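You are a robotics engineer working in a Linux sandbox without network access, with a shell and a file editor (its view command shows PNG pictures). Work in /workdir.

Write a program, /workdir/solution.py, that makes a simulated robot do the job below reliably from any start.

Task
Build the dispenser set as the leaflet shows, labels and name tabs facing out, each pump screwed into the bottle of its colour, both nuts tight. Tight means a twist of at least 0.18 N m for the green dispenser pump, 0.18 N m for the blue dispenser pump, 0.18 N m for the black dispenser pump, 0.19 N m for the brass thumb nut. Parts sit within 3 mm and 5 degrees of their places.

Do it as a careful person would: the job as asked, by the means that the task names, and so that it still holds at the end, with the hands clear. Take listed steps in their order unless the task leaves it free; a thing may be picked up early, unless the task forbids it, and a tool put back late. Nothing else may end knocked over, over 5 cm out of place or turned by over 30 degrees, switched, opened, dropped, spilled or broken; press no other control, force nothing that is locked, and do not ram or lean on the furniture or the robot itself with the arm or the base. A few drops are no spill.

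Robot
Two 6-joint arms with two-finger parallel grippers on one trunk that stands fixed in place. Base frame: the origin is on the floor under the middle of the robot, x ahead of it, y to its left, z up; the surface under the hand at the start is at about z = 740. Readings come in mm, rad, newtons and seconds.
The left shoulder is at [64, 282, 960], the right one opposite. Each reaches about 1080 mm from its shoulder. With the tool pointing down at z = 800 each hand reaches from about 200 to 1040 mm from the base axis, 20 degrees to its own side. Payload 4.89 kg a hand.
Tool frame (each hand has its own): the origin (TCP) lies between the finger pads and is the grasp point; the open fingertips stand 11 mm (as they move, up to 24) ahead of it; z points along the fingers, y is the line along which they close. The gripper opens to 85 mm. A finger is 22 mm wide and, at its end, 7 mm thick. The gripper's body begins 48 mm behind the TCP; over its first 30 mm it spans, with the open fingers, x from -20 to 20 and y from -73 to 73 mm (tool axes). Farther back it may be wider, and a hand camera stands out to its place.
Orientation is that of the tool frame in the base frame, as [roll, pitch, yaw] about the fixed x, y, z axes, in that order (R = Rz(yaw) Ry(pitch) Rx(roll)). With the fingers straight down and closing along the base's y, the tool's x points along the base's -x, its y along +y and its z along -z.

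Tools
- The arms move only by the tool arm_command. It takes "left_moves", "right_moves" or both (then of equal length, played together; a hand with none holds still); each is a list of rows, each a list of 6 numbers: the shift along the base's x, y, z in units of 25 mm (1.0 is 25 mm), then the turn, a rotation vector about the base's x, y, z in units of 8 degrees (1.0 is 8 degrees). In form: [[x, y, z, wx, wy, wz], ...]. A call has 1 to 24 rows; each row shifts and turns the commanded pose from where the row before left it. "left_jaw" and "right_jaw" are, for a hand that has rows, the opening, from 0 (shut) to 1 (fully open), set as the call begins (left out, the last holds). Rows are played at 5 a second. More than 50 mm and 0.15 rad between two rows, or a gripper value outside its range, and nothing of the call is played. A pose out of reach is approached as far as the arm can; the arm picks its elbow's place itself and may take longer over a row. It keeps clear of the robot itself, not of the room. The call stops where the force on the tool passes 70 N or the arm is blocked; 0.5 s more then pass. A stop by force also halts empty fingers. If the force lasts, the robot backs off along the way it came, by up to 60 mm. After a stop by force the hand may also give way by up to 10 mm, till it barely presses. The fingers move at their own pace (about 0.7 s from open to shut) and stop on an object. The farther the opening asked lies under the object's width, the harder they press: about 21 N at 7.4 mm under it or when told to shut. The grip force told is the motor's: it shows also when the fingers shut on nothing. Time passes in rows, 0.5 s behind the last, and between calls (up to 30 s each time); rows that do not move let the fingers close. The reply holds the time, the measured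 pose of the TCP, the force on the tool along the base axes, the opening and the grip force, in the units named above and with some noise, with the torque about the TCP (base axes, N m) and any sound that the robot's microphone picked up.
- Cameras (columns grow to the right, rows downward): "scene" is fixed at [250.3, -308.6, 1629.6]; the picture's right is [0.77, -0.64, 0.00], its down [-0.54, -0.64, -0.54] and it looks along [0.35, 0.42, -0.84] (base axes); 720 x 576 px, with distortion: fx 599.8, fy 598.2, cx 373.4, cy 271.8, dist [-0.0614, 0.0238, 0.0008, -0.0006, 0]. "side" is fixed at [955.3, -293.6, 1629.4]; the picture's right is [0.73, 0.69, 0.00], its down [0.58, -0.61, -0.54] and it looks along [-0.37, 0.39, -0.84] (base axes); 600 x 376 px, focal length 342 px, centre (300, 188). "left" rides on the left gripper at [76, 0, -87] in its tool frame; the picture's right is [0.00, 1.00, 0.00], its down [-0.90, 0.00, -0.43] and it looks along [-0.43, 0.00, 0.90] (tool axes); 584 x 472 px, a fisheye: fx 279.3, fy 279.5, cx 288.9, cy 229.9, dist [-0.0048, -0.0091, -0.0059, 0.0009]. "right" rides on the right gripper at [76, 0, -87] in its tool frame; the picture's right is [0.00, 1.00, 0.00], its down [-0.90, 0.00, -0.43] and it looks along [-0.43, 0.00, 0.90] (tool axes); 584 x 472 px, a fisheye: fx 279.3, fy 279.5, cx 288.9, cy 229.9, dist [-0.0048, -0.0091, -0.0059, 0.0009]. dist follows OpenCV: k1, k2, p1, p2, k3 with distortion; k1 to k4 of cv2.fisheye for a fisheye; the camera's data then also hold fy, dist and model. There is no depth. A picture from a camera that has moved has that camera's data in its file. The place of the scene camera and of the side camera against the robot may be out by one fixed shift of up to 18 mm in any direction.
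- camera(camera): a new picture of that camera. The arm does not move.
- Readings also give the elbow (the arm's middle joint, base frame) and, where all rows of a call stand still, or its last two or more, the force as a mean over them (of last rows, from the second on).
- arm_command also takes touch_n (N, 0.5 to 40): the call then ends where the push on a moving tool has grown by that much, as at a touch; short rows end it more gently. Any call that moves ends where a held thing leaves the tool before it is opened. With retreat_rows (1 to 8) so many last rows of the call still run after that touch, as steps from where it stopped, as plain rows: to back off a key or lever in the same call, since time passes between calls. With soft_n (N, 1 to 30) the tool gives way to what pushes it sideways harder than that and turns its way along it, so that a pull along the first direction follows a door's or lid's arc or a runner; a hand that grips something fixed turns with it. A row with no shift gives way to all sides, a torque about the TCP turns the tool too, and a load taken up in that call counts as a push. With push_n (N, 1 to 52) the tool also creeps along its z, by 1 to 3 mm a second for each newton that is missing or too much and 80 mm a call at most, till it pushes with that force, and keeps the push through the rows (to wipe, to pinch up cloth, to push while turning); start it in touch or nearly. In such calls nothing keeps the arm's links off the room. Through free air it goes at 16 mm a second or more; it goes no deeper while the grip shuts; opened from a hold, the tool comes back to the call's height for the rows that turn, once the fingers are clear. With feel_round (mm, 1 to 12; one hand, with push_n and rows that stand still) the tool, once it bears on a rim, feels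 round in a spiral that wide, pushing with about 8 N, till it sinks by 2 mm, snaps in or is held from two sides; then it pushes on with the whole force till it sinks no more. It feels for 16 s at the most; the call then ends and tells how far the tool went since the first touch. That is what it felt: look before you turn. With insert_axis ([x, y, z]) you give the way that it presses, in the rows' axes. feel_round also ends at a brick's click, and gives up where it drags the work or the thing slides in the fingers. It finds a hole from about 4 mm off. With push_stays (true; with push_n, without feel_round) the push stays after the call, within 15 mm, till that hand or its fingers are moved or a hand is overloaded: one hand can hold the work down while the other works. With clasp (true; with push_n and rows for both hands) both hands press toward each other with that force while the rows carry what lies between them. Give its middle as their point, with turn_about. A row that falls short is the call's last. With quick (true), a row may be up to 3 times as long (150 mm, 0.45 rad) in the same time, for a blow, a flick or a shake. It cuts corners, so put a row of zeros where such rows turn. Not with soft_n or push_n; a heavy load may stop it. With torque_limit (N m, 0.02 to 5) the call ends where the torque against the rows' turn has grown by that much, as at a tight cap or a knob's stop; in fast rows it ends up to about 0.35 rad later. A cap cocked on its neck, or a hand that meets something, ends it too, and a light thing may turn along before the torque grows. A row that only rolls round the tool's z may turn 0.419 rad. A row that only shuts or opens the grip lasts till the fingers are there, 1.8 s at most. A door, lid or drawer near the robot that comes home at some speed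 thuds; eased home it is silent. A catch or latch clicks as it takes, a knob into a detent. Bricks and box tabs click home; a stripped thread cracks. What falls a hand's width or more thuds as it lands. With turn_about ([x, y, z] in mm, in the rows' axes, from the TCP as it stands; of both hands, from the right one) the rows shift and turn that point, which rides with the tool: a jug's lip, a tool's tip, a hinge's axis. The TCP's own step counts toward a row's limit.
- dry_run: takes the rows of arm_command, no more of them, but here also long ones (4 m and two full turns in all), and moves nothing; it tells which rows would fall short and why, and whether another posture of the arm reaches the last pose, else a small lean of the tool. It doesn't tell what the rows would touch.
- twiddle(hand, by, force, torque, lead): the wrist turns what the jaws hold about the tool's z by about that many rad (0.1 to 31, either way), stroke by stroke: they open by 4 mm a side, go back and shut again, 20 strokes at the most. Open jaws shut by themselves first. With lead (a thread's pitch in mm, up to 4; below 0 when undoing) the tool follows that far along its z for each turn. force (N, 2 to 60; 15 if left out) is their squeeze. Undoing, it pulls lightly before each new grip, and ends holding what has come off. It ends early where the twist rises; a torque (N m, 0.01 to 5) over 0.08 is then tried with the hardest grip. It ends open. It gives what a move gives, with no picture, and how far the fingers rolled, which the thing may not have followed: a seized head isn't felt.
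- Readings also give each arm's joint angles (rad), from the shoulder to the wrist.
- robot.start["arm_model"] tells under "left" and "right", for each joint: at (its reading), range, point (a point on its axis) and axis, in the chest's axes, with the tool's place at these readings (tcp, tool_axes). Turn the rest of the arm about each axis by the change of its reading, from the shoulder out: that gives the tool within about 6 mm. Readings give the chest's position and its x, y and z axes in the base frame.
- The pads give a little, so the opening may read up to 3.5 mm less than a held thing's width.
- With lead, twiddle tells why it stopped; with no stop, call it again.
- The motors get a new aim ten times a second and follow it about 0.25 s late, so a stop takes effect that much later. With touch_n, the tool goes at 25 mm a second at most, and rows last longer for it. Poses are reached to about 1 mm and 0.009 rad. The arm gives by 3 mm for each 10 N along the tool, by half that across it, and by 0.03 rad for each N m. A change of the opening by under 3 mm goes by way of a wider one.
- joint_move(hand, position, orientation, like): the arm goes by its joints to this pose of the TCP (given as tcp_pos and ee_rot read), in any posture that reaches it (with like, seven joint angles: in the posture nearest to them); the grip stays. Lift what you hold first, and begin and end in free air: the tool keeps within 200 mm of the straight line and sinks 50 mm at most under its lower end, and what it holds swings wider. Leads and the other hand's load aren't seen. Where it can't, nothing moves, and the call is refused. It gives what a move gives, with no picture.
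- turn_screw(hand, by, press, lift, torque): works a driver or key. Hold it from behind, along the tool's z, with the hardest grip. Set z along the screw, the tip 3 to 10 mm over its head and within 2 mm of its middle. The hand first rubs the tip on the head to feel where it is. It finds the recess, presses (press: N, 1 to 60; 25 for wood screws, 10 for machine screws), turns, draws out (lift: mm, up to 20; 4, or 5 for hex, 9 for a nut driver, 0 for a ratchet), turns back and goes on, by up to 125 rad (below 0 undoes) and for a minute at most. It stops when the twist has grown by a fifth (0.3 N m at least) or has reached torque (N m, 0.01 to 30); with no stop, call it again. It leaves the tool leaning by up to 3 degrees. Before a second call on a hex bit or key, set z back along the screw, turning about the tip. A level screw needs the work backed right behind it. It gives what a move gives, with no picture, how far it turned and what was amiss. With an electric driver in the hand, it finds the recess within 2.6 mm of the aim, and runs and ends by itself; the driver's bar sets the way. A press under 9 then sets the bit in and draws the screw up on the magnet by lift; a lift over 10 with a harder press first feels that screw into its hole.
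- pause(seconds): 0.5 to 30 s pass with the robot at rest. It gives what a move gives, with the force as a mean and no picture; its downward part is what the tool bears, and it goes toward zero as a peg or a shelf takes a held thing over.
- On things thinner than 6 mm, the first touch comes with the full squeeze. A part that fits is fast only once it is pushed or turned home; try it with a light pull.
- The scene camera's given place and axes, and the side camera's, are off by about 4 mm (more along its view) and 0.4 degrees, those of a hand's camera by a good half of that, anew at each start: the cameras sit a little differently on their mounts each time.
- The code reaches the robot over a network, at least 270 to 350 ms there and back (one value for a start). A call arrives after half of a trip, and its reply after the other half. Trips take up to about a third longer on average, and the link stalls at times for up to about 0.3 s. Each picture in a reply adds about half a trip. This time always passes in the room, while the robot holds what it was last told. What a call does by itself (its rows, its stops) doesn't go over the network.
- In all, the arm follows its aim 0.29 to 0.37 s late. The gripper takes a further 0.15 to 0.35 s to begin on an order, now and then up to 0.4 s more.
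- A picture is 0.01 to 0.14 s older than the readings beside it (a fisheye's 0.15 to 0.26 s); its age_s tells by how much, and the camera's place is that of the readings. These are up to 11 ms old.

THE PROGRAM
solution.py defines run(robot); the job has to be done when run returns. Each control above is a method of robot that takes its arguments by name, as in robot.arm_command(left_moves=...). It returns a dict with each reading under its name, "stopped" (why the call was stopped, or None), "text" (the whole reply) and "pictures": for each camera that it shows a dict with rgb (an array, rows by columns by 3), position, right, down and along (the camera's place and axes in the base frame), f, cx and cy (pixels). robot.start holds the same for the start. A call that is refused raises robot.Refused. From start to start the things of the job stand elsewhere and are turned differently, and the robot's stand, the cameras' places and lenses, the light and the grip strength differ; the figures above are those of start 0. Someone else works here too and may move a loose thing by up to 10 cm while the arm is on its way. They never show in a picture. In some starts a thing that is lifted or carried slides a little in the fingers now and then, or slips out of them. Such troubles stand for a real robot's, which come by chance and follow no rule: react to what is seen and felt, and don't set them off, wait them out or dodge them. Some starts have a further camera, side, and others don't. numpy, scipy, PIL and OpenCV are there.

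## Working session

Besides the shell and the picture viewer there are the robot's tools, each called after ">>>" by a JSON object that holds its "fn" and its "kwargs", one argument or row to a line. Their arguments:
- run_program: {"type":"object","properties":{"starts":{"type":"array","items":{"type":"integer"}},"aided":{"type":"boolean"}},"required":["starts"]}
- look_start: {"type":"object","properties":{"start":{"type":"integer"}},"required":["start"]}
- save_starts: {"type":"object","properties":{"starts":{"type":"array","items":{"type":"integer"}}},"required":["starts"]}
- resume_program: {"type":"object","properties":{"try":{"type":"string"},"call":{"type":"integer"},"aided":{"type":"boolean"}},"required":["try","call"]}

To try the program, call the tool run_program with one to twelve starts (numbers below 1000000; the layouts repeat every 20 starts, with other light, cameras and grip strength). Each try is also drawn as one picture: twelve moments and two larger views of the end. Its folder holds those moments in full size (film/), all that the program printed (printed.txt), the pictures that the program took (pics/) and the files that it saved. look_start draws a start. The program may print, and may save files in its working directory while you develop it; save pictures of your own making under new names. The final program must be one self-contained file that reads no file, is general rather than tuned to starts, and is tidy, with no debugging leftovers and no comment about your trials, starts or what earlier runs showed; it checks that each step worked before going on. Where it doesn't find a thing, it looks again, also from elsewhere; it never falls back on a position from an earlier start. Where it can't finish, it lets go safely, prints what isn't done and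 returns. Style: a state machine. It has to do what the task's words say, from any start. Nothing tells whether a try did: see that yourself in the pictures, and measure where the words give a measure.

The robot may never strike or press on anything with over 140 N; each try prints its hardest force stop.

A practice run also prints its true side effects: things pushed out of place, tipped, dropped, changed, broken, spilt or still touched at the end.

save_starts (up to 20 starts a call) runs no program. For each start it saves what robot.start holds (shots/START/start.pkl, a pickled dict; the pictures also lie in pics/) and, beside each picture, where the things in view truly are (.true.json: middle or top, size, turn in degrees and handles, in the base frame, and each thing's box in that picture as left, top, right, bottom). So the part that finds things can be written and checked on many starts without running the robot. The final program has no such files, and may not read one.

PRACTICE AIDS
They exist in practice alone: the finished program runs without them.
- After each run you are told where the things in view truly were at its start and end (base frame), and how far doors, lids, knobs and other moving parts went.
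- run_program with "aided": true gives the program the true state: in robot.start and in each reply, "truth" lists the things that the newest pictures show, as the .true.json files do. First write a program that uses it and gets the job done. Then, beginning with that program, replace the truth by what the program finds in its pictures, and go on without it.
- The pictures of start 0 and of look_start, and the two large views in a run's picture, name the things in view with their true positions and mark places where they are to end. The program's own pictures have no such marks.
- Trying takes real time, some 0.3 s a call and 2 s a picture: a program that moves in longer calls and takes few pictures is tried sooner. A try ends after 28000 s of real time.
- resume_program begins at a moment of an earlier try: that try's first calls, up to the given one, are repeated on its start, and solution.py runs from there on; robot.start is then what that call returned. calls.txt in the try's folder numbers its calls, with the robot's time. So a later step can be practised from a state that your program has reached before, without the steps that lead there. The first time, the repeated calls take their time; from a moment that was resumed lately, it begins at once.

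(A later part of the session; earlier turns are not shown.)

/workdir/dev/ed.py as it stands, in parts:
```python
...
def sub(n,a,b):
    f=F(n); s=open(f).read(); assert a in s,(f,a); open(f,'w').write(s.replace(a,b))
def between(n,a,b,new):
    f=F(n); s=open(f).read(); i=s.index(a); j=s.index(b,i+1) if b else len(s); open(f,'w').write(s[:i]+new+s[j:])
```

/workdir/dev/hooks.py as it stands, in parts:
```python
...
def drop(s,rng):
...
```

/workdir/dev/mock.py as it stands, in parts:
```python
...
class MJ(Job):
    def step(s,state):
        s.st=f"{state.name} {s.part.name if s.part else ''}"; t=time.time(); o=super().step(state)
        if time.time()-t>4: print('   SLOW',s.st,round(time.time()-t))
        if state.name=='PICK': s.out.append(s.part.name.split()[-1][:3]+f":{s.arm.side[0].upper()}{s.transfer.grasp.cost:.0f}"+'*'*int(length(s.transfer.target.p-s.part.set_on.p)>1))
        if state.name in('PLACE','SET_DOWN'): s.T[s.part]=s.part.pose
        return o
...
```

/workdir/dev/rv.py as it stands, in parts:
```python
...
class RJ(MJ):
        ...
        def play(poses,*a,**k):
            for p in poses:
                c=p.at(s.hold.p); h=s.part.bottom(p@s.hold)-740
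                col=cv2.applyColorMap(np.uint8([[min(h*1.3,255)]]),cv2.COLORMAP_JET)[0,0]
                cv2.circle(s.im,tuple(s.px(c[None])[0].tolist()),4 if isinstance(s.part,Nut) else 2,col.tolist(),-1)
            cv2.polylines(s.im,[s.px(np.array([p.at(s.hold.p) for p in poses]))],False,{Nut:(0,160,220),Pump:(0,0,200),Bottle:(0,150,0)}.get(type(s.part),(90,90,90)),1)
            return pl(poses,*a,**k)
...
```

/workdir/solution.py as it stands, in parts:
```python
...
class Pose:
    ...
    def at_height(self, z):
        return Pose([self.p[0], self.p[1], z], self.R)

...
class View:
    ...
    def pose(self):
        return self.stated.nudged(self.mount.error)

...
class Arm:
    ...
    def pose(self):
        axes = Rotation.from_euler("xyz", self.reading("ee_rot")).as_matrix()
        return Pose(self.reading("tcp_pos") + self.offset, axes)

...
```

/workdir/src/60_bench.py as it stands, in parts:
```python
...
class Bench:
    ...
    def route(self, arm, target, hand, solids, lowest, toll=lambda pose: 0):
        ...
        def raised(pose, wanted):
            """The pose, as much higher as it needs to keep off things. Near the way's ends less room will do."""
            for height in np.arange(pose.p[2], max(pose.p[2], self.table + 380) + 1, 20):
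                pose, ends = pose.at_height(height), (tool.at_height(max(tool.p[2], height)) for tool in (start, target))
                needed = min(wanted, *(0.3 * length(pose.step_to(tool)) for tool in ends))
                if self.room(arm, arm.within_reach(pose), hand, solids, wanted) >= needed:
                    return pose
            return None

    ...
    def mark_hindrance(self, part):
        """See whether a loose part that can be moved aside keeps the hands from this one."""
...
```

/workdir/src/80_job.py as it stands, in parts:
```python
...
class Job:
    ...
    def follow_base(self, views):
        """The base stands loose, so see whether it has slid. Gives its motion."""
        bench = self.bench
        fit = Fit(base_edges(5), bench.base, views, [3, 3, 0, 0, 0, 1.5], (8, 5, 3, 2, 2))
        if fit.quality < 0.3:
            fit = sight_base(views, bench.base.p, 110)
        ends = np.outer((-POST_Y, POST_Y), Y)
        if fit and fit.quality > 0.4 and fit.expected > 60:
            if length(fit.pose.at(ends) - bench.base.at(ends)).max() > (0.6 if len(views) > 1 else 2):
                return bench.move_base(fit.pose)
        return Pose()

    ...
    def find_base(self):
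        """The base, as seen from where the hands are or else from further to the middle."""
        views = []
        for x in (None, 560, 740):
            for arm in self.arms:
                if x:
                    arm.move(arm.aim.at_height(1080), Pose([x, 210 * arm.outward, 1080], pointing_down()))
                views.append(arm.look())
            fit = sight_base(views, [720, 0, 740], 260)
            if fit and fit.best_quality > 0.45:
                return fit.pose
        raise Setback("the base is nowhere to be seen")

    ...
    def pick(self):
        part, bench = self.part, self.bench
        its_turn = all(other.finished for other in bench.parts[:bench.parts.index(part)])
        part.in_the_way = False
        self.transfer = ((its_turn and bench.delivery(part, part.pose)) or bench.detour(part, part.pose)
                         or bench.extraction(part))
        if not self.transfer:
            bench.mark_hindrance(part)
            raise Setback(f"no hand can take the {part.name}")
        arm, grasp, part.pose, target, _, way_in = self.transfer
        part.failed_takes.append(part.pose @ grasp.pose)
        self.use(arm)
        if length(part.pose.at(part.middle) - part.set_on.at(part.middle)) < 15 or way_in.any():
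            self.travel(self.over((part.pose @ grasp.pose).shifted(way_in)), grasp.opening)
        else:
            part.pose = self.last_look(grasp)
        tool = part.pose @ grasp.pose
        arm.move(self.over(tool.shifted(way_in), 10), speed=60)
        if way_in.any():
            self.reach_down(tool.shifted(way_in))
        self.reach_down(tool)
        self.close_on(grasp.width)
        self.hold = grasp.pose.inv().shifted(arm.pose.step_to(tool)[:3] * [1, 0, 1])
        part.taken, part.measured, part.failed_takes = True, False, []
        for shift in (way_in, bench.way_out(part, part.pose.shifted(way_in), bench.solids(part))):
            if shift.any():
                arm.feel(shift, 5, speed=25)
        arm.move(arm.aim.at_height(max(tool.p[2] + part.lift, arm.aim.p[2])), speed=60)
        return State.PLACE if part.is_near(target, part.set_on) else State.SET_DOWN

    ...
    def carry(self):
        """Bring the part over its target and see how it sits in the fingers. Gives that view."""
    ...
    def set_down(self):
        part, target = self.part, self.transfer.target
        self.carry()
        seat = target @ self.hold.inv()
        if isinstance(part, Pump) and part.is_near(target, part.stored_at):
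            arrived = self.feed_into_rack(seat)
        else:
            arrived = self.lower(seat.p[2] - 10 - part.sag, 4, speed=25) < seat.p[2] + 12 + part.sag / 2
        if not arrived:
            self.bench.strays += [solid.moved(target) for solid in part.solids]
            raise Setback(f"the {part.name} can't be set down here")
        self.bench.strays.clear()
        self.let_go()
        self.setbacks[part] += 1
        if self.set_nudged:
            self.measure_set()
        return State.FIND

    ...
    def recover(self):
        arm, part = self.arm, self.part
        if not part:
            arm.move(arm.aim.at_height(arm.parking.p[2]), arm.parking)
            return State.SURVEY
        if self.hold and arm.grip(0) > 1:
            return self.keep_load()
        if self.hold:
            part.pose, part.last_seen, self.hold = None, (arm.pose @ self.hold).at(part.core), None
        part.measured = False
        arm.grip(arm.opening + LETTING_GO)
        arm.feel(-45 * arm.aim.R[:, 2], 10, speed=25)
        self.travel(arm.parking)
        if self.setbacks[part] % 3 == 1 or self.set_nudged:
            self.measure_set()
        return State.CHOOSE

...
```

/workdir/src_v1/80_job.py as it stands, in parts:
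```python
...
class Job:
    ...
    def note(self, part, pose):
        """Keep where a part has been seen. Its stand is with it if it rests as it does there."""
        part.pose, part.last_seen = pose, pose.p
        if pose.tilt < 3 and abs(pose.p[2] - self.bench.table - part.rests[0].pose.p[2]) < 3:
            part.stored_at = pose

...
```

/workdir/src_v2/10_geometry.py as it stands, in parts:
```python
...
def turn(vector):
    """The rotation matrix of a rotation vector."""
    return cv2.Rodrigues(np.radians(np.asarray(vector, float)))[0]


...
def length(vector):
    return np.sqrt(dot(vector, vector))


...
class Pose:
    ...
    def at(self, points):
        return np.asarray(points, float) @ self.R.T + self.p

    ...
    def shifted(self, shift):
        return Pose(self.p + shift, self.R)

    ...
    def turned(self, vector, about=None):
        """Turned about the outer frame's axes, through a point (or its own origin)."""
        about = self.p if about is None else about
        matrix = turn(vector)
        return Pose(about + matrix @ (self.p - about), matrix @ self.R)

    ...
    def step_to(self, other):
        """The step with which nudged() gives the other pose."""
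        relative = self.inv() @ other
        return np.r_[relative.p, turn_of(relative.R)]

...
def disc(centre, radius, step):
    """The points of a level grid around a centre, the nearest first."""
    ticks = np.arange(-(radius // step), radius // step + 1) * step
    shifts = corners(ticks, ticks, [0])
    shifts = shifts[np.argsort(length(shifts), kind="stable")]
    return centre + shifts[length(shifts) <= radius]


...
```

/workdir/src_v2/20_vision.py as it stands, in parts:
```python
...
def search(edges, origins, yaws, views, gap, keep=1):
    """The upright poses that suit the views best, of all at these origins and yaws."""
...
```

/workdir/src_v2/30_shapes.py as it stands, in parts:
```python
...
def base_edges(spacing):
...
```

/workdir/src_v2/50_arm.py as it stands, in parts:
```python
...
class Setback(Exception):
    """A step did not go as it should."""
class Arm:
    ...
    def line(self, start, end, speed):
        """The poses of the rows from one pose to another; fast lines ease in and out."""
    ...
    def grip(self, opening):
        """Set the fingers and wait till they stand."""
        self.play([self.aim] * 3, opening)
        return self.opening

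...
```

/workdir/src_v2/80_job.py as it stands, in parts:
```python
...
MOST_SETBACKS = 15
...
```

```bash
cd /workdir; cat src/70_finding.py; cat dev/hooks.py; cat dev/build; cat dev/ed.py; cat dev/mock.py
```

```text
# --------------------------------------------------------------------------
# Finding the parts in pictures
# --------------------------------------------------------------------------

def sight_base(views, near, radius):
    """The best fit of the base within a radius of a point. Its row of pockets also fits one pocket off."""
    guesses = search(base_edges(16), disc(near, radius, 6), range(-8, 9, 4), views, 3.6)
    fits = [Fit(base_edges(8), guess @ Pose(pockets * POCKET_PITCH * Y), views, [10, 10, 0, 0, 0, 5])
            for guess in guesses for pockets in range(-2, 3)]
    return max(fits, key=lambda fit: fit.quality * fit.expected, default=None)


def fit_level(part, guess, views, reaches=(6, 4, 2.5, 2), rise=0):
    """A part fitted without tilting it: it may have slid and turned, and be off in height by about the rise."""
    return Fit(part.edges_at(guess), guess, views, [4, 4, rise, 0, 0, 10], reaches)


def fit_free(part, guess, views, play=1.0):
    """A part fitted in all directions; play scales how far it may be from the guess."""
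    spread = play * np.array([3, 3, 3, 3, 3, 0 if isinstance(part, Nut) else 8])
    return Fit(part.edges_at(guess), guess, views, spread, (8, 5, 3, 2, 2), frame=guess)


def unclaimed(bench, part, cores):
    """Those of the places for a part's core where no other part is."""
    for other in bench.parts:
        for solid in other.solids if other.pose and other is not part else ():
            cores = cores[solid.moved(other.pose).distance(cores) > (11 if other.colour == part.colour else 0)]
    return cores


def standing(bench, part, views, ground):
    """Fits of a part that stands upright, as it does where it is stored, over any of these points of the table."""
    fits = []
    for height in part.heights:
        cores = unclaimed(bench, part, part.likely(ground + height * Z + part.core, views))
        edges = part.edges_at(level(0, 0, bench.table + height))[::int(part.grain) // 2 + 1]
        for guess in search(edges, cores - part.core, part.yaws, views, 0.6 * part.grain, 4):
            near = [view for view in views if view.shows(guess.at(part.core), 0.7 * part.grain)]
            turns = np.array([0, -0.5, 0.5]) * (part.yaws[1] - part.yaws[0]) if len(part.yaws) > 1 else [0]
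            if len(near) > 1:
                tries = [fit_level(part, guess.turned(angle * Z), near) for angle in turns]
                fits.append(max(tries, key=lambda fit: fit.quality))
    return fits


def tumbled(bench, part, views, ground):
    """Fits of a part that lies any way up and on anything, over any of these points of the table."""
    random, origin = np.random.default_rng(0), Pose(-part.core)
    cores = (ground[:, None] + np.outer(np.arange(3, 180, part.grain), Z)).reshape(-1, 3)
    cores = unclaimed(bench, part, part.likely(cores, views))
    for solid in bench.fixtures + bench.leaflets():
        cores = cores[solid.distance(cores) > 0]
    if not len(cores):
        return []
    resting = np.c_[np.tile([0, 90], 2500), random.uniform(0, 360, 5000)]
    axes = np.vstack([Rotation.from_euler("xz", resting, degrees=True).as_matrix(),
                      Rotation.from_quat(random.normal(size=(7000, 4))).as_matrix()])
    edges = part.edges[::int(part.grain) // 2 + 1].moved(origin)
    poses = [fit_free(part, guess @ origin, views, 2).pose
             for guess in climb(edges, random.choice(cores, len(axes)), axes, views, 0.7 * part.grain, 6)]
    borne = [pose for pose in poses if clearance(balls(pose.at(part.skin), 10), bench.solids(part), 0) < 0]
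    return [squared(bench, part, pose, views) for pose in borne if len(unclaimed(bench, part, pose.at([part.core])))]


def squared(bench, part, pose, views):
    """A fit with the part standing straight or lying flat, on the table if that is near; unless it clearly leans."""
    free = fit_free(part, part.right_way_round(pose, views, part.pose or Pose()), views)
    pose = free.pose.turned(wrap(free.pose.tilt, 90) * unit(np.cross(free.pose.R[:, 2], Z)), free.pose.at(part.core))
    pose = fit_level(part, pose, views, rise=3).pose
    gap = part.bottom(pose) - bench.table
    fit = fit_level(part, pose.shifted(-gap * Z) if abs(gap) < 2.5 else pose, views)
    return fit if fit.quality > free.quality - 0.1 else free


def convincing(fits):
    """Those of the fits that are worth a closer look, the best first."""
    return sorted((fit for fit in fits if fit.best_quality > 0.45), key=lambda fit: -fit.best_quality)


def sightings(bench, part, views, ground):
    """A few poses, all different, in which the views seem to show a part over these points of the table."""
    poses = []
    for fit in convincing(standing(bench, part, views, ground) + tumbled(bench, part, views, ground)):
        if all(length(fit.pose.at(part.core) - pose.at(part.core)) > 30 for pose in poses):
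            poses.append(fit.pose)
    return poses[:3]


def measure(bench, part, views):
    """The pose of a part from close views of where it is thought to be, or None if they don't show it."""
    ground = disc(np.r_[part.pose.at(part.core)[:2], bench.table], 50, part.grain)
    odd = tumbled(bench, part, views, ground) + [squared(bench, part, part.pose, views)]
    usual = standing(bench, part, views, ground)
    fit = max(usual + odd, key=lambda fit: (fit.quality + fit.best_quality) / 2 + 0.1 * (fit in usual))
    if fit.best_quality < 0.6 or fit.doubt[:2].max() > 1.5:
        return None
    return part.right_way_round(fit.pose, views, part.pose)


def hold_in(view, part, hold):
    """How a part sits in the fingers: as it was taken, unless the view shows that it slid."""
    pose = view.tool @ hold
    pads = view.tool @ Pose(15 * Z)
    fits = [Fit(part.edges, pose.turned(swing * pads.R[:, 1], pads.p), [view], [3, 1, 3, 1, 4, 1], (12, 8, 5, 3, 2, 2),
                frame=pads) for swing in (0, -12, 12, -24, 24, -36, 36)]
    fit = max(fits, key=lambda fit: fit.quality + 0.3 * (fit is fits[0]))
    if fit.quality < 0.5:
        return hold
    before, now = (way.at(fit.matches[0].point) for way in (pose, fit.pose))
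    slides = length(view.project(now) - view.project(before)) * length(before - view.pose.p) / view.focal[0]
    return view.tool.inv() @ fit.pose if np.percentile(slides, 35) > 2.2 else hold


"""Development only: drop parts on purpose to get pictures of fallen parts; test that threads stay tight."""
from logged import *
import logged,os,re,random
def start_no():
    m=re.search(r'start(\d+)',os.getcwd()); return int(m[1]) if m else None
def drop(s,rng):
    arm,part=s.arm,s.part
    tgt=s.transfer.target.shifted(max(part.lift,50)*Z)@s.hold.inv()
    hand=np.vstack([hand_balls(round(arm.opening)),balls(s.hold.at(part.skin),0)])
    tr=[arm.aim]+s.bench.route(arm,tgt,hand,s.bench.solids(part),0)
    poses=[p for a,b in zip(tr,tr[1:]) if length(a.step_to(b))>.01 for p in arm.line(a,b,150)]
    k=min(rng.randint(1,14),len(poses)-2); k0=max(k-2,0)
    if k0: arm.play(poses[:k0])
    s.robot.note('DROP',part.name,poses[k-1]@s.hold)
    if isinstance(part,Bottle): arm.move(arm.aim.shifted(10*Z).turned(28*turn(rng.uniform(0,360)*Z)@X)); arm.grip(70)
    else: arm.play(poses[k0:k+2],arm.opening+8)
    arm.move(arm.aim.shifted(40*Z))
    raise Setback('DROP '+part.name)
class Drops(Logged):
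    P=(.3,.3,.3,.3,.6,.6,.5,.5,.5,.5,.5,.5,.5); MOST=6
    def take_stock(s,v):
        super().take_stock(v); r=s.rng=random.Random()
        s.drop={p.name for p,q in zip(s.bench.parts,s.P) if r.random()<q}; s.reviewed=True
    def place(s):
        if s.part.name in s.drop: s.drop.remove(s.part.name); drop(s,s.rng)
        return super().place()
    def step(s,state):
        if state is State.SCREW: s.part.finished=True; return State.CHOOSE
        if state is State.CHOOSE and s.part and not s.part.finished and s.setbacks[s.part]>=s.MOST:
            p=s.part; print('SKIP',p.name); p.finished=True
            if isinstance(p,Bottle): s.bench.partner(p,Pump).finished=True
            if isinstance(p,Bar): s.bench.parts[4].finished=s.bench.parts[5].finished=True
        try: return super().step(state)
        except Setback as e:
            if 'no hand' in str(e) or 'nowhere' in str(e): s.setbacks[s.part]+=1
            raise
class Tight(Logged):
    def review(s):
        out=super().review()
        for p in s.bench.parts[4:9:2]:
            s.part=p; s.robot.note('STATE RETIGHT',p.name); arm=s.go_over_thread(); arm.look(); s.tell('before',p,p.pose)
            if isinstance(p,Pump): s.tell('before',s.bench.partner(p,Bottle),p.pose)
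            s.take_thread(); ok=s.tighten(50); arm.grip(p.turning.opening); s.rise(); arm.look(); s.tell('after %s'%ok,p,p.pose)
            if isinstance(p,Pump): s.tell('after',s.bench.partner(p,Bottle),p.pose)
        return State.END
def mixed(robot):
    n=start_no(); print('cwd',os.getcwd()[-30:])
    return (Data if (n%2 if n is not None else random.random()<.5) else Tight)(robot)
class Nuts(Logged):
    def yaw(s):
        s.robot.camera(camera=s.arm.side); t=s.true(s.part,s.part.goal.p); return t and t.get('yaw')
    def tighten(s,room):
        tw=s.arm.twist; L=[]
        def twist(*a,**k):
            o=tw(*a,**k); L.append(f'{s.arm.torque:.2f}/{s.yaw()}/w{s.arm.opening:.1f}'); return o
        s.arm.twist=twist; y=s.yaw()
        try: return super().tighten(room)
        finally: del s.arm.twist; s.robot.note('TIGHTEN',s.part.name,f'z{s.arm.pose.p[2]:.1f} g{s.arm.reading("grip_force"):.0f}',y,*L)
    def choose(s):
        if not s.bench.parts[5].finished: return super().choose()
        for p in s.bench.parts[4:6]:
            s.part=p; s.robot.note('STATE RETIGHT',p.name); arm=s.go_over_thread()
            s.take_thread(); ok=s.tighten(20); arm.grip(p.turning.opening); s.rise()
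        return State.END
#!/bin/bash
cd /workdir
if [ "$1" = dev ]; then
printf "import sys; sys.path.insert(0,'/workdir/dev')\nimport logged\n$2\nrun=logged.run\n" > solution.py
else
cat src/*.py > solution.py
fi
python3 -c "import ast;ast.parse(open('solution.py').read())"
import glob
def F(n): return glob.glob(f'/workdir/src/{n}*')[0] if isinstance(n,int) else '/workdir/'+n
def sub(n,a,b):
    f=F(n); s=open(f).read(); assert a in s,(f,a); open(f,'w').write(s.replace(a,b))
def between(n,a,b,new):
    f=F(n); s=open(f).read(); i=s.index(a); j=s.index(b,i+1) if b else len(s); open(f,'w').write(s[:i]+new+s[j:])
"""Kinematic mock: runs the whole state machine with truth for vision."""
from plan20 import *
import core
class MR:
    class Refused(Exception): pass
    def __init__(s,st):
        s.start=st; s.r={k:v for k,v in st.items() if k.startswith(('left','right'))}; s.r['stopped']=None; s.n=0; s.rows=0; s.pics=0
    def arm_command(s,**k):
        h='left' if 'left_moves' in k else 'right'; T=toolof(s.r,h); s.n+=1; j=s.job; a=j.arms[h=='right']; s.r=dict(s.r)
        assert len(k[h+'_moves'])<=24
        for r in np.array(k[h+'_moves']):
            s.rows+=1
            if length(r[:3])*25>50 or length(r[3:])*8>(24 if length(np.cross(unit(r[3:]),T.R[:,2]))<.03 else 8.59): print('   BIG ROW',r,j.st)
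            T=T.turned(r[3:]*8).shifted(r[:3]*25); po=a.posture(T)
            if min(po.spare,po.fold)<3 or abs(po.roll)>174: print('   LIMIT',np.round(po[:4]),j.st)
        s.r['stopped']=None
        if 'touch_n' in k and j.hold and T.p[2]<(j.transfer.target@j.hold.inv()).p[2]: T.p[2]=(j.transfer.target@j.hold.inv()).p[2]; s.r['stopped']='touch'
        s.r[h+'_tcp_pos']=T.p; s.r[h+'_ee_rot']=Rotation.from_matrix(T.R).as_euler('xyz')
        if h+'_jaw' in k:
            w=k[h+'_jaw']*85
            if j.st.startswith('PICK') and w==0: w=j.transfer.grasp.width
            if j.st.startswith(('SCREW','STRAI')): w=max(w,j.part.turning.width)
            s.r[h+'_width']=w
        return s.r
    def pause(s,seconds): s.n+=1; return s.r
class MJ(Job):
    def step(s,state):
        s.st=f"{state.name} {s.part.name if s.part else ''}"; t=time.time(); o=super().step(state)
        if time.time()-t>4: print('   SLOW',s.st,round(time.time()-t))
        if state.name=='PICK': s.out.append(s.part.name.split()[-1][:3]+f":{s.arm.side[0].upper()}{s.transfer.grasp.cost:.0f}"+'*'*int(length(s.transfer.target.p-s.part.set_on.p)>1))
        if state.name in('PLACE','SET_DOWN'): s.T[s.part]=s.part.pose
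        return o
    def find_base(s): return s.b
    def take_stock(s,views):
        T=truth(s.n); nuts=[t for t in T if 'nut' in t['name']]; nuts.sort(key=lambda t:length(t['centre']-s.bench.parts[4].goal.p)); s.T={}
        for p in s.bench.parts:
            t=nuts.pop(0) if isinstance(p,Nut) else [t for t in T if myname(t['name'])==p.name][0]
            p.seen_at(tpose(t)); p.measured=not isinstance(p,Bottle)
        s.tweak()
    def tweak(s): pass
    def seen_in_set(s,p,v): return p.pose
    def stroke(s):
        a=s.arm; l=a.posture(a.aim).roll+ROLL_LIMIT; need=s.part.thread+26*isinstance(s.part,Pump)-s.part.turned; a.twist(min(l,need)); return need<l
class FF:
    def __init__(s,e,g,*a,**k): s.pose=g; s.quality=s.best_quality=1; s.expected=100
core.Fit=FF; core.measure=lambda b,p,v:p.pose; core.hold_in=lambda v,p,h:h; Arm.calibrate=lambda s,v:None
class VV:
    def heed(s,*a): return s
def look(s): s.robot.pics+=1; return VV()
Arm.look=look
def go(n,cls=MJ):
    r=MR(pickle.load(open(f'shots/{n}/start.pkl','rb'))); j=cls(r); r.job=j; j.n=n; j.b=level(*BS[n],740); j.out=[]; t=time.time(); j.run()
    print(n,*j.out,r.n,r.rows,r.pics,f'{time.time()-t:.0f}s',flush=True)
if __name__=='__main__':
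    for n in map(int,sys.argv[1:]): go(n)
```

```bash
cd /workdir/dev; cat > e90.py <<'EOF'
from ed import *
sub(80,'''            part.pose, part.last_seen, self.hold = None, (arm.pose @ self.hold).at(part.core), None
''','''            part.pose, part.last_seen = None, (arm.pose @ self.hold).at(part.core)
            self.hold, self.set_nudged = None, True
''')
sub(80,"if self.setbacks[part] % 3 == 1 or self.set_nudged:","if self.set_nudged:")
sub(80,'''            bench.mark_hindrance(part)
''','''            bench.mark_hindrance(part)
            self.setbacks[part] += MOST_SETBACKS // 7
''')
sub(70,'''def sight_base(views, near, radius):
    """The best fit of the base within a radius of a point. Its row of pockets also fits one pocket off."""
    guesses = search(base_edges(16), disc(near, radius, 6), range(-8, 9, 4), views, 3.6)''',
'''def sight_base(views, near, radius, askew):
    """The best fit of the base within a radius of a point. Its row of pockets also fits one pocket off."""
    guesses = search(base_edges(16), disc(near, radius, 6), range(-askew, askew + 1, 4), views, 3.6)''')
sub(80,"sight_base(views, bench.base.p, 110)","sight_base(views, bench.base.p, 110, 20)")
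sub(80,"sight_base(views, [720, 0, 740], 260)","sight_base(views, [720, 0, 740], 260, 8)")
between('dev/hooks.py','def drop(s,rng):','class Drops','''def drop(s,rng):
    arm,part=s.arm,s.part
    def move(*route,**k):
        del arm.move
        tr=[arm.aim,*route]
        poses=[p for a,b in zip(tr,tr[1:]) if length(a.step_to(b))>.01 for p in arm.line(a,b,150)]
        k=rng.randint(1,max(len(poses)-2,1)); k0=max(k-2,0)
        if k0: arm.play(poses[:k0])
        s.robot.note('DROP',part.name,poses[k-1]@s.hold)
        if isinstance(part,Bottle) and rng.random()<.6: arm.move(arm.aim.shifted(10*Z).turned(28*turn(rng.uniform(0,360)*Z)@X)); arm.grip(70)
        else: arm.play(poses[k0:k+2],arm.opening+8)
        arm.move(arm.aim.shifted(40*Z))
        raise Setback('DROP '+part.name)
    arm.move=move
    try: s.carry()
    finally: arm.__dict__.pop('move',None)
''')
sub('dev/hooks.py','''        try: return super().step(state)
        except Setback as e:
            if 'no hand' in str(e) or 'nowhere' in str(e): s.setbacks[s.part]+=1
            raise
''','''        return super().step(state)
''')
EOF
python3 e90.py; cd ..; grep -n "sight_base" -r dev/*.py | head; awk 'length>120{print FILENAME": "FNR}' src/*.py; cat dev/logged.py; export OMP_NUM_THREADS=1 OPENBLAS_NUM_THREADS=1; (python3 dev/mock.py 0 1 3 4 5 7 9 > /tmp/m1.txt 2>&1 &  python3 dev/mock.py 10 11 12 14 16 17 19 > /tmp/m2.txt 2>&1; wait); cat /tmp/m1.txt /tmp/m2.txt
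```

```text
dev/e90.py:11:sub(70,'''def sight_base(views, near, radius):
dev/e90.py:14:'''def sight_base(views, near, radius, askew):
dev/e90.py:17:sub(80,"sight_base(views, bench.base.p, 110)","sight_base(views, bench.base.p, 110, 20)")
dev/e90.py:18:sub(80,"sight_base(views, [720, 0, 740], 260)","sight_base(views, [720, 0, 740], 260, 8)")
dev/f5.py:6:    fit=sight_base(V,[720,0,740],260); print(n,f'{length(fit.pose.p[:2]-BS[n]):.0f}:{fit.best_quality:.2f}',end='; ')
dev/f5.py:8:    d=DS(f'012_start{r}'); V=d.tagged('SURVEY'); f=sight_base(V[:2],[720,0,740],260)
dev/r2.py:7:f=sight_base(V,B.base.p,110); B.move_base(f.pose)
dev/raw.py:36:    f=Fit(base_edges(5), B.base, V, [3, 3, 0, 0, 0, 1.5], (8, 5, 3, 2, 2)); print(f.pose,f.quality); f=sight_base(V,B.base.p,110); print(f.pose,f.quality); B.move_base(f.pose)
src/60_bench.py: 128
"""Development wrapper: the real Job, with a log. The truth is only written to the log."""
from core import *
import core,io,traceback
from rec import Rec
from aid import myname,tpose
SCREW=True; RESUME=None; HOOK=None; LIMIT=2400; SKIP=False
class Logged(Job):
    def __init__(s,robot):
        robot.start.setdefault('arm_model',pickle.load(open('/workdir/shots/6/start.pkl','rb'))['arm_model'])
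        super().__init__(Rec(robot)); s.t0=time.time()
    def true(s,part,near):
        ts=[t for t in s.robot.now if myname(t["name"])==part.name or ('nut' in t['name'] and 'nut' in part.name)]
        return min(ts,key=lambda t:length(np.array(t['centre'])-near)) if ts else None
    def tell(s,w,part,pose):
        t=s.true(part,pose.p if pose else part.goal.p)
        s.robot.note('  BELIEF',w,part.name,pose,'| TRUE',t and (tpose(t),t['tilt']))
    def step(s,state):
        s.robot.tag=f"{state.name} {s.part.name if s.part and state is not State.CHOOSE else ''}"
        s.robot.note('STATE',s.robot.tag,s.robot.last['time_s'],round(time.time()-s.t0),round(time.process_time()))
        s.dump(state)
        if time.time()-s.t0>LIMIT: print('WATCHDOG'); return State.END
        if state is State.SCREW and not SCREW: s.part.finished=True; s.reviewed=True; return State.CHOOSE
        try: return super().step(state)
        except (Setback,s.robot.Refused) as e: s.robot.note('SETBACK',e); print(f'#{s.robot.n}',end=' '); raise
    def dump(s,state):
        class P(pickle.Pickler):
            def persistent_id(_,o):
                if o is s.robot: return 'robot'
                if isinstance(o,View): return 'none'
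                if isinstance(o,dict) and 'time_s' in o: return 'reply'
        b=io.BytesIO(); P(b).dump((state,vars(s)))
        with open('states.pkl','ab') as f: pickle.dump((s.robot.n,b.getvalue()),f)
    def resume(s,run,n):
        state,v=restore(run,n,s.robot); vars(s).update(v); s.t0=time.time(); s.robot.n=n
        s.dump=lambda st: None
        def first(): del s.survey,s.dump; s.cal(); return state
        s.survey=first
    def cal(s): pickle.dump(dict(base=(s.bench.base.p,s.bench.base.R),left=s.arms[0].mount.error,right=s.arms[1].mount.error,offset=[a.offset for a in s.arms]),open('cal.pkl','wb'))
    def take_stock(s,views):
        s.robot.note('BASE',s.bench.base,round(Fit.last.quality,2),[a.mount.error for a in s.arms],[a.offset for a in s.arms]); s.cal()
        super().take_stock(views)
        keep=s.robot.now; s.robot.now=[t for P in s.robot.shots for t in P['truth'] or ()]
        for p in s.bench.parts: s.tell('stock m=%d'%p.measured,p,p.pose)
        s.robot.now=keep
    def guesses(s):
        for g in super().guesses(): s.tell('guess',s.part,g); yield g
    def close_on(s,w):
        if s.robot.tag.startswith('PICK'): t=s.transfer; s.robot.note('  TRANSFER',t.arm.side,'w',t.grasp.width,'tool',t.source@t.grasp.pose,'to',t.target,'tool',t.target@t.grasp.pose)
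        super().close_on(w)
    def last_look(s,g):
        try: o=super().last_look(g)
        except Setback: s.tell('over-miss',s.part,s.part.pose); raise
        s.tell('over',s.part,o); return o
    def seen_in_set(s,p,v):
        o=super().seen_in_set(p,v); s.tell('set',p,o); return o
def restore(run,n,robot):
    with open(glob.glob(f'/workdir/runs/{run}*/states.pkl')[0],'rb') as f:
        got=None
        while f.peek(1):
            k,b=pickle.load(f)
            if k==n: got=b
    class U(pickle.Unpickler):
        def find_class(s,m,n):
            if run<'017' and n in('Transfer','Rest'): return type(n,(),{'__new__':lambda c,*a: object.__new__(c)})
            return super().find_class(m,n)
        def persistent_load(_,k): return {'robot':robot,'none':None,'reply':robot.start}[k]
    return U(io.BytesIO(got)).load()
def spy(j):
    fi=Fit.__init__
    def init(s,*a,**k): fi(s,*a,**k); Fit.last=s
    Fit.__init__=init
    def q(): f=Fit.last; return f'q {f.quality:.2f} {f.best_quality:.2f} n {f.expected:.0f}'
    m,h,t=core.measure,core.hold_in,j.tell
    def measure(b,p,v):
        o=m(b,p,v)
        if len(v)>1: j.tell('measure',p,o)
        return o
    def hold_in(v,p,hold):
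        o=h(v,p,hold); j.tell('held'+(' SLID' if o is not hold else ''),p,v.tool@o); j.robot.note('  HOLDFIT',(v.tool@hold).step_to(Fit.last.pose),'EXP',v.tool@hold); return o
    core.measure,core.hold_in=measure,hold_in
    Logged.tell0=Logged.tell
    Logged.tell=lambda s,w,p,pose: s.tell0(w+('' if 'stock' in w else ' '+q()),p,pose)
def run(robot):
    j=(HOOK or Logged)(robot); spy(j)
    if RESUME: j.resume(*RESUME)
    try: j.run()
    except Exception: traceback.print_exc(file=sys.stdout)
    print(f'calls {j.robot.n} real {time.time()-j.t0:.0f} cpu {time.process_time():.0f}')
   SLOW CHOOSE blue bottle 5
The dispenser set is built.
0 bot:L2 bot:L2 nut:R7* bot:L2 bar:R0 nut:L0 nut:R0 pum:R0 pum:R0 pum:R12 tro:R0 tab:L15 tab:L15 tab:L15 419 3491 117 57s
The dispenser set is built.
1 bot:L2 bot:L2 bot:R2 bar:L0 nut:L0 nut:L0 pum:R0 pum:R0 pum:R0 tro:L0 tab:L15 tab:L15 tab:L15 403 3196 112 45s
The dispenser set is built.
3 bot:L2 bot:L2 bot:L2 bar:L0 nut:L0 nut:R0 pum:R12 pum:L0 pum:R32 tro:L0 tab:L15 tab:L15 tab:L15 402 3193 112 45s
   SLOW PLACE blue bottle 5
   SLOW PLACE locking bar 4
The dispenser set is built.
4 bot:L2 bot:L2 bot:L2 bar:R0 nut:L0 nut:R0 pum:L0 pum:L0 pum:L0 tro:L0 tab:L15 tab:L15 tab:L15 405 3211 112 50s
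   SLOW PLACE black bottle 4
   SLOW PLACE blue bottle 5
   SLOW PLACE locking bar 4
   SLOW PLACE left nut 5
The dispenser set is built.
5 bot:L2 bot:L2 bot:L2 bar:R0 nut:L0 nut:R0 pum:R0 pum:L0 pum:R0 tro:R0 tab:L15 tab:L15 tab:L15 403 3266 112 50s
   SLOW PLACE left nut 6
   SLOW PLACE right nut 5
The dispenser set is built.
7 bot:L2* bot:R2 bot:R2 bot:L2 bar:R0 nut:R0 nut:R0 pum:R0 pum:R0 pum:R0 tro:R0 tab:R15 tab:L15 tab:L15 420 3450 117 52s
   SLOW PLACE black bottle 4
   SLOW PLACE left nut 5
   SLOW PLACE right nut 4
The dispenser set is built.
9 bot:L2 bot:L2 bot:L2 bar:R0 nut:L0 nut:L0 pum:R0 pum:L0 pum:R0 tro:L0 tab:L15 tab:L15 tab:L15 403 3260 112 51s
   SLOW PLACE black bottle 4
The dispenser set is built.
10 bot:L2 bot:L2 bot:L2 bar:L0 nut:L0 nut:L0 pum:R0 pum:R0 pum:R12 tro:L0 tab:L15 tab:L15 tab:L15 401 3165 112 46s
The dispenser set is built.
11 bot:R2 bot:L2 bot:R2 bar:L0 nut:R0 nut:L0 pum:R0 pum:R0 pum:R0 tro:L0 tab:L15 tab:L15 tab:L15 410 3324 112 46s
   SLOW PLACE left nut 4
The dispenser set is built.
12 bot:R10 bot:L14 bot:L2 bar:R0 nut:R14 nut:R0 pum:R0 pum:R12 pum:R22 tro:R0 tab:R15 tab:L15 tab:L15 410 3384 112 46s
   SLOW PLACE blue bottle 4
   SLOW PLACE locking bar 4
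   SLOW PLACE right nut 5
   SLOW PLACE green pump 4
The dispenser set is built.
14 bot:L2 bot:L2 bot:L2 bar:L0 nut:R7 nut:R0 pum:R0 pum:R0 pum:R0 tro:L0 tab:R15 tab:L15 tab:L15 403 3223 112 51s
   SLOW PLACE right nut 5
The dispenser set is built.
16 bot:L2 bot:L2 bot:L2 bar:L0 nut:L0 nut:R0 pum:R0 pum:R0 pum:R0 tro:L0 tab:L15 tab:L15 tab:L15 400 3159 112 52s
   SLOW PLACE left nut 4
   SLOW PLACE right nut 6
The dispenser set is built.
17 bot:L2 bot:L2 bot:L2 bar:L0 nut:L0 nut:R0 pum:R0 pum:L12 pum:R22 tro:R0 tab:L15 tab:L15 tab:L15 407 3320 112 51s
   SLOW PLACE black bottle 4
The dispenser set is built.
19 bot:L12 bot:L2 bot:L2 bar:R0 nut:R0 nut:R0 pum:R0 pum:R0 pum:R0 tro:R0 tab:R15 tab:L15 tab:L15 400 3178 112 49s
```

```bash
cd /workdir/dev; cat > e91.py <<'EOF'
from ed import *
sub(60,'''                pose, ends = pose.at_height(height), (tool.at_height(max(tool.p[2], height)) for tool in (start, target))
''','''                pose = pose.at_height(height)
                ends = (tool.at_height(max(tool.p[2], height)) for tool in (start, target))
''')
sub('dev/raw.py','sight_base(V,B.base.p,110)','sight_base(V,B.base.p,110,20)')
EOF
python3 e91.py; cd ..; awk 'length>120{print FILENAME": "FNR}' src/*.py; cat dev/core.py; dev/build dev "import hooks; logged.HOOK=hooks.Drops; logged.LIMIT=3000"; cat solution.py
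```

```text
import glob,pickle,sys,time
for _f in sorted(glob.glob('/workdir/src/*.py')): exec(compile(open(_f).read(),_f,'exec'))
from vw import load,mont
np.set_printoptions(precision=2,suppress=True,linewidth=160)
def toolof(r,h): return Pose(r[h+'_tcp_pos'],Rotation.from_euler('xyz',r[h+'_ee_rot']).as_matrix())
def mkview(P,M): 
    h=P['cam']; v=View(P,M[h],toolof(P['read'],h),P['read'][h+'_width']); v.P=P; return v
def disp(v): return np.clip(v.rgb*190,0,255).astype(np.uint8)
def draw(v,items=(),fits=(),box=None,s=2):
    im=disp(v); im[v.sight==0]=im[v.sight==0]//2+np.array([40,0,40],np.uint8)
    x0,y0=0,0
    if box is not None:
        c=v.project(np.array(box[0],float)); w=box[1]; x0,y0=int(c[0]-w),int(c[1]-w)
        im=cv2.warpAffine(im,np.float32([[1,0,-x0],[0,1,-y0]]),(2*w,2*w))
    im=cv2.resize(im,None,fx=s,fy=s,interpolation=cv2.INTER_CUBIC)
    def pt(p,c):
        for u in p: cv2.circle(im,tuple(int(round(a)) for a in (u-[x0,y0]+.5)*s-.5),1 if s>1 else 0,c,-1)
    for e,pose in items:
        pt(v.project(pose.at(e.point[e.showing(pose.inv().at(v.pose.p))])),(255,0,0))
    for f in fits:
        for m in f.matches:
            if m.view is v: pt(m.target,(0,255,255))
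    return im
def plane(v,o,a,b,w,h,res,oo=(0,0),sg=(1,1),step=10,gain=1):
    from cam import grid
    i,j=np.meshgrid((np.arange(int(w/res))*res-w/2),(np.arange(int(h/res))*res-h/2))
    P=np.array(o,float)+i[...,None]*np.array(a,float)+j[...,None]*np.array(b,float)
    return grid(sample(disp(v),v.project(P),cv2.INTER_CUBIC),w,h,res,step,gain,oo,sg)
import sys; sys.path.insert(0,'/workdir/dev')
import logged
import hooks; logged.HOOK=hooks.Drops; logged.LIMIT=3000
run=logged.run
```

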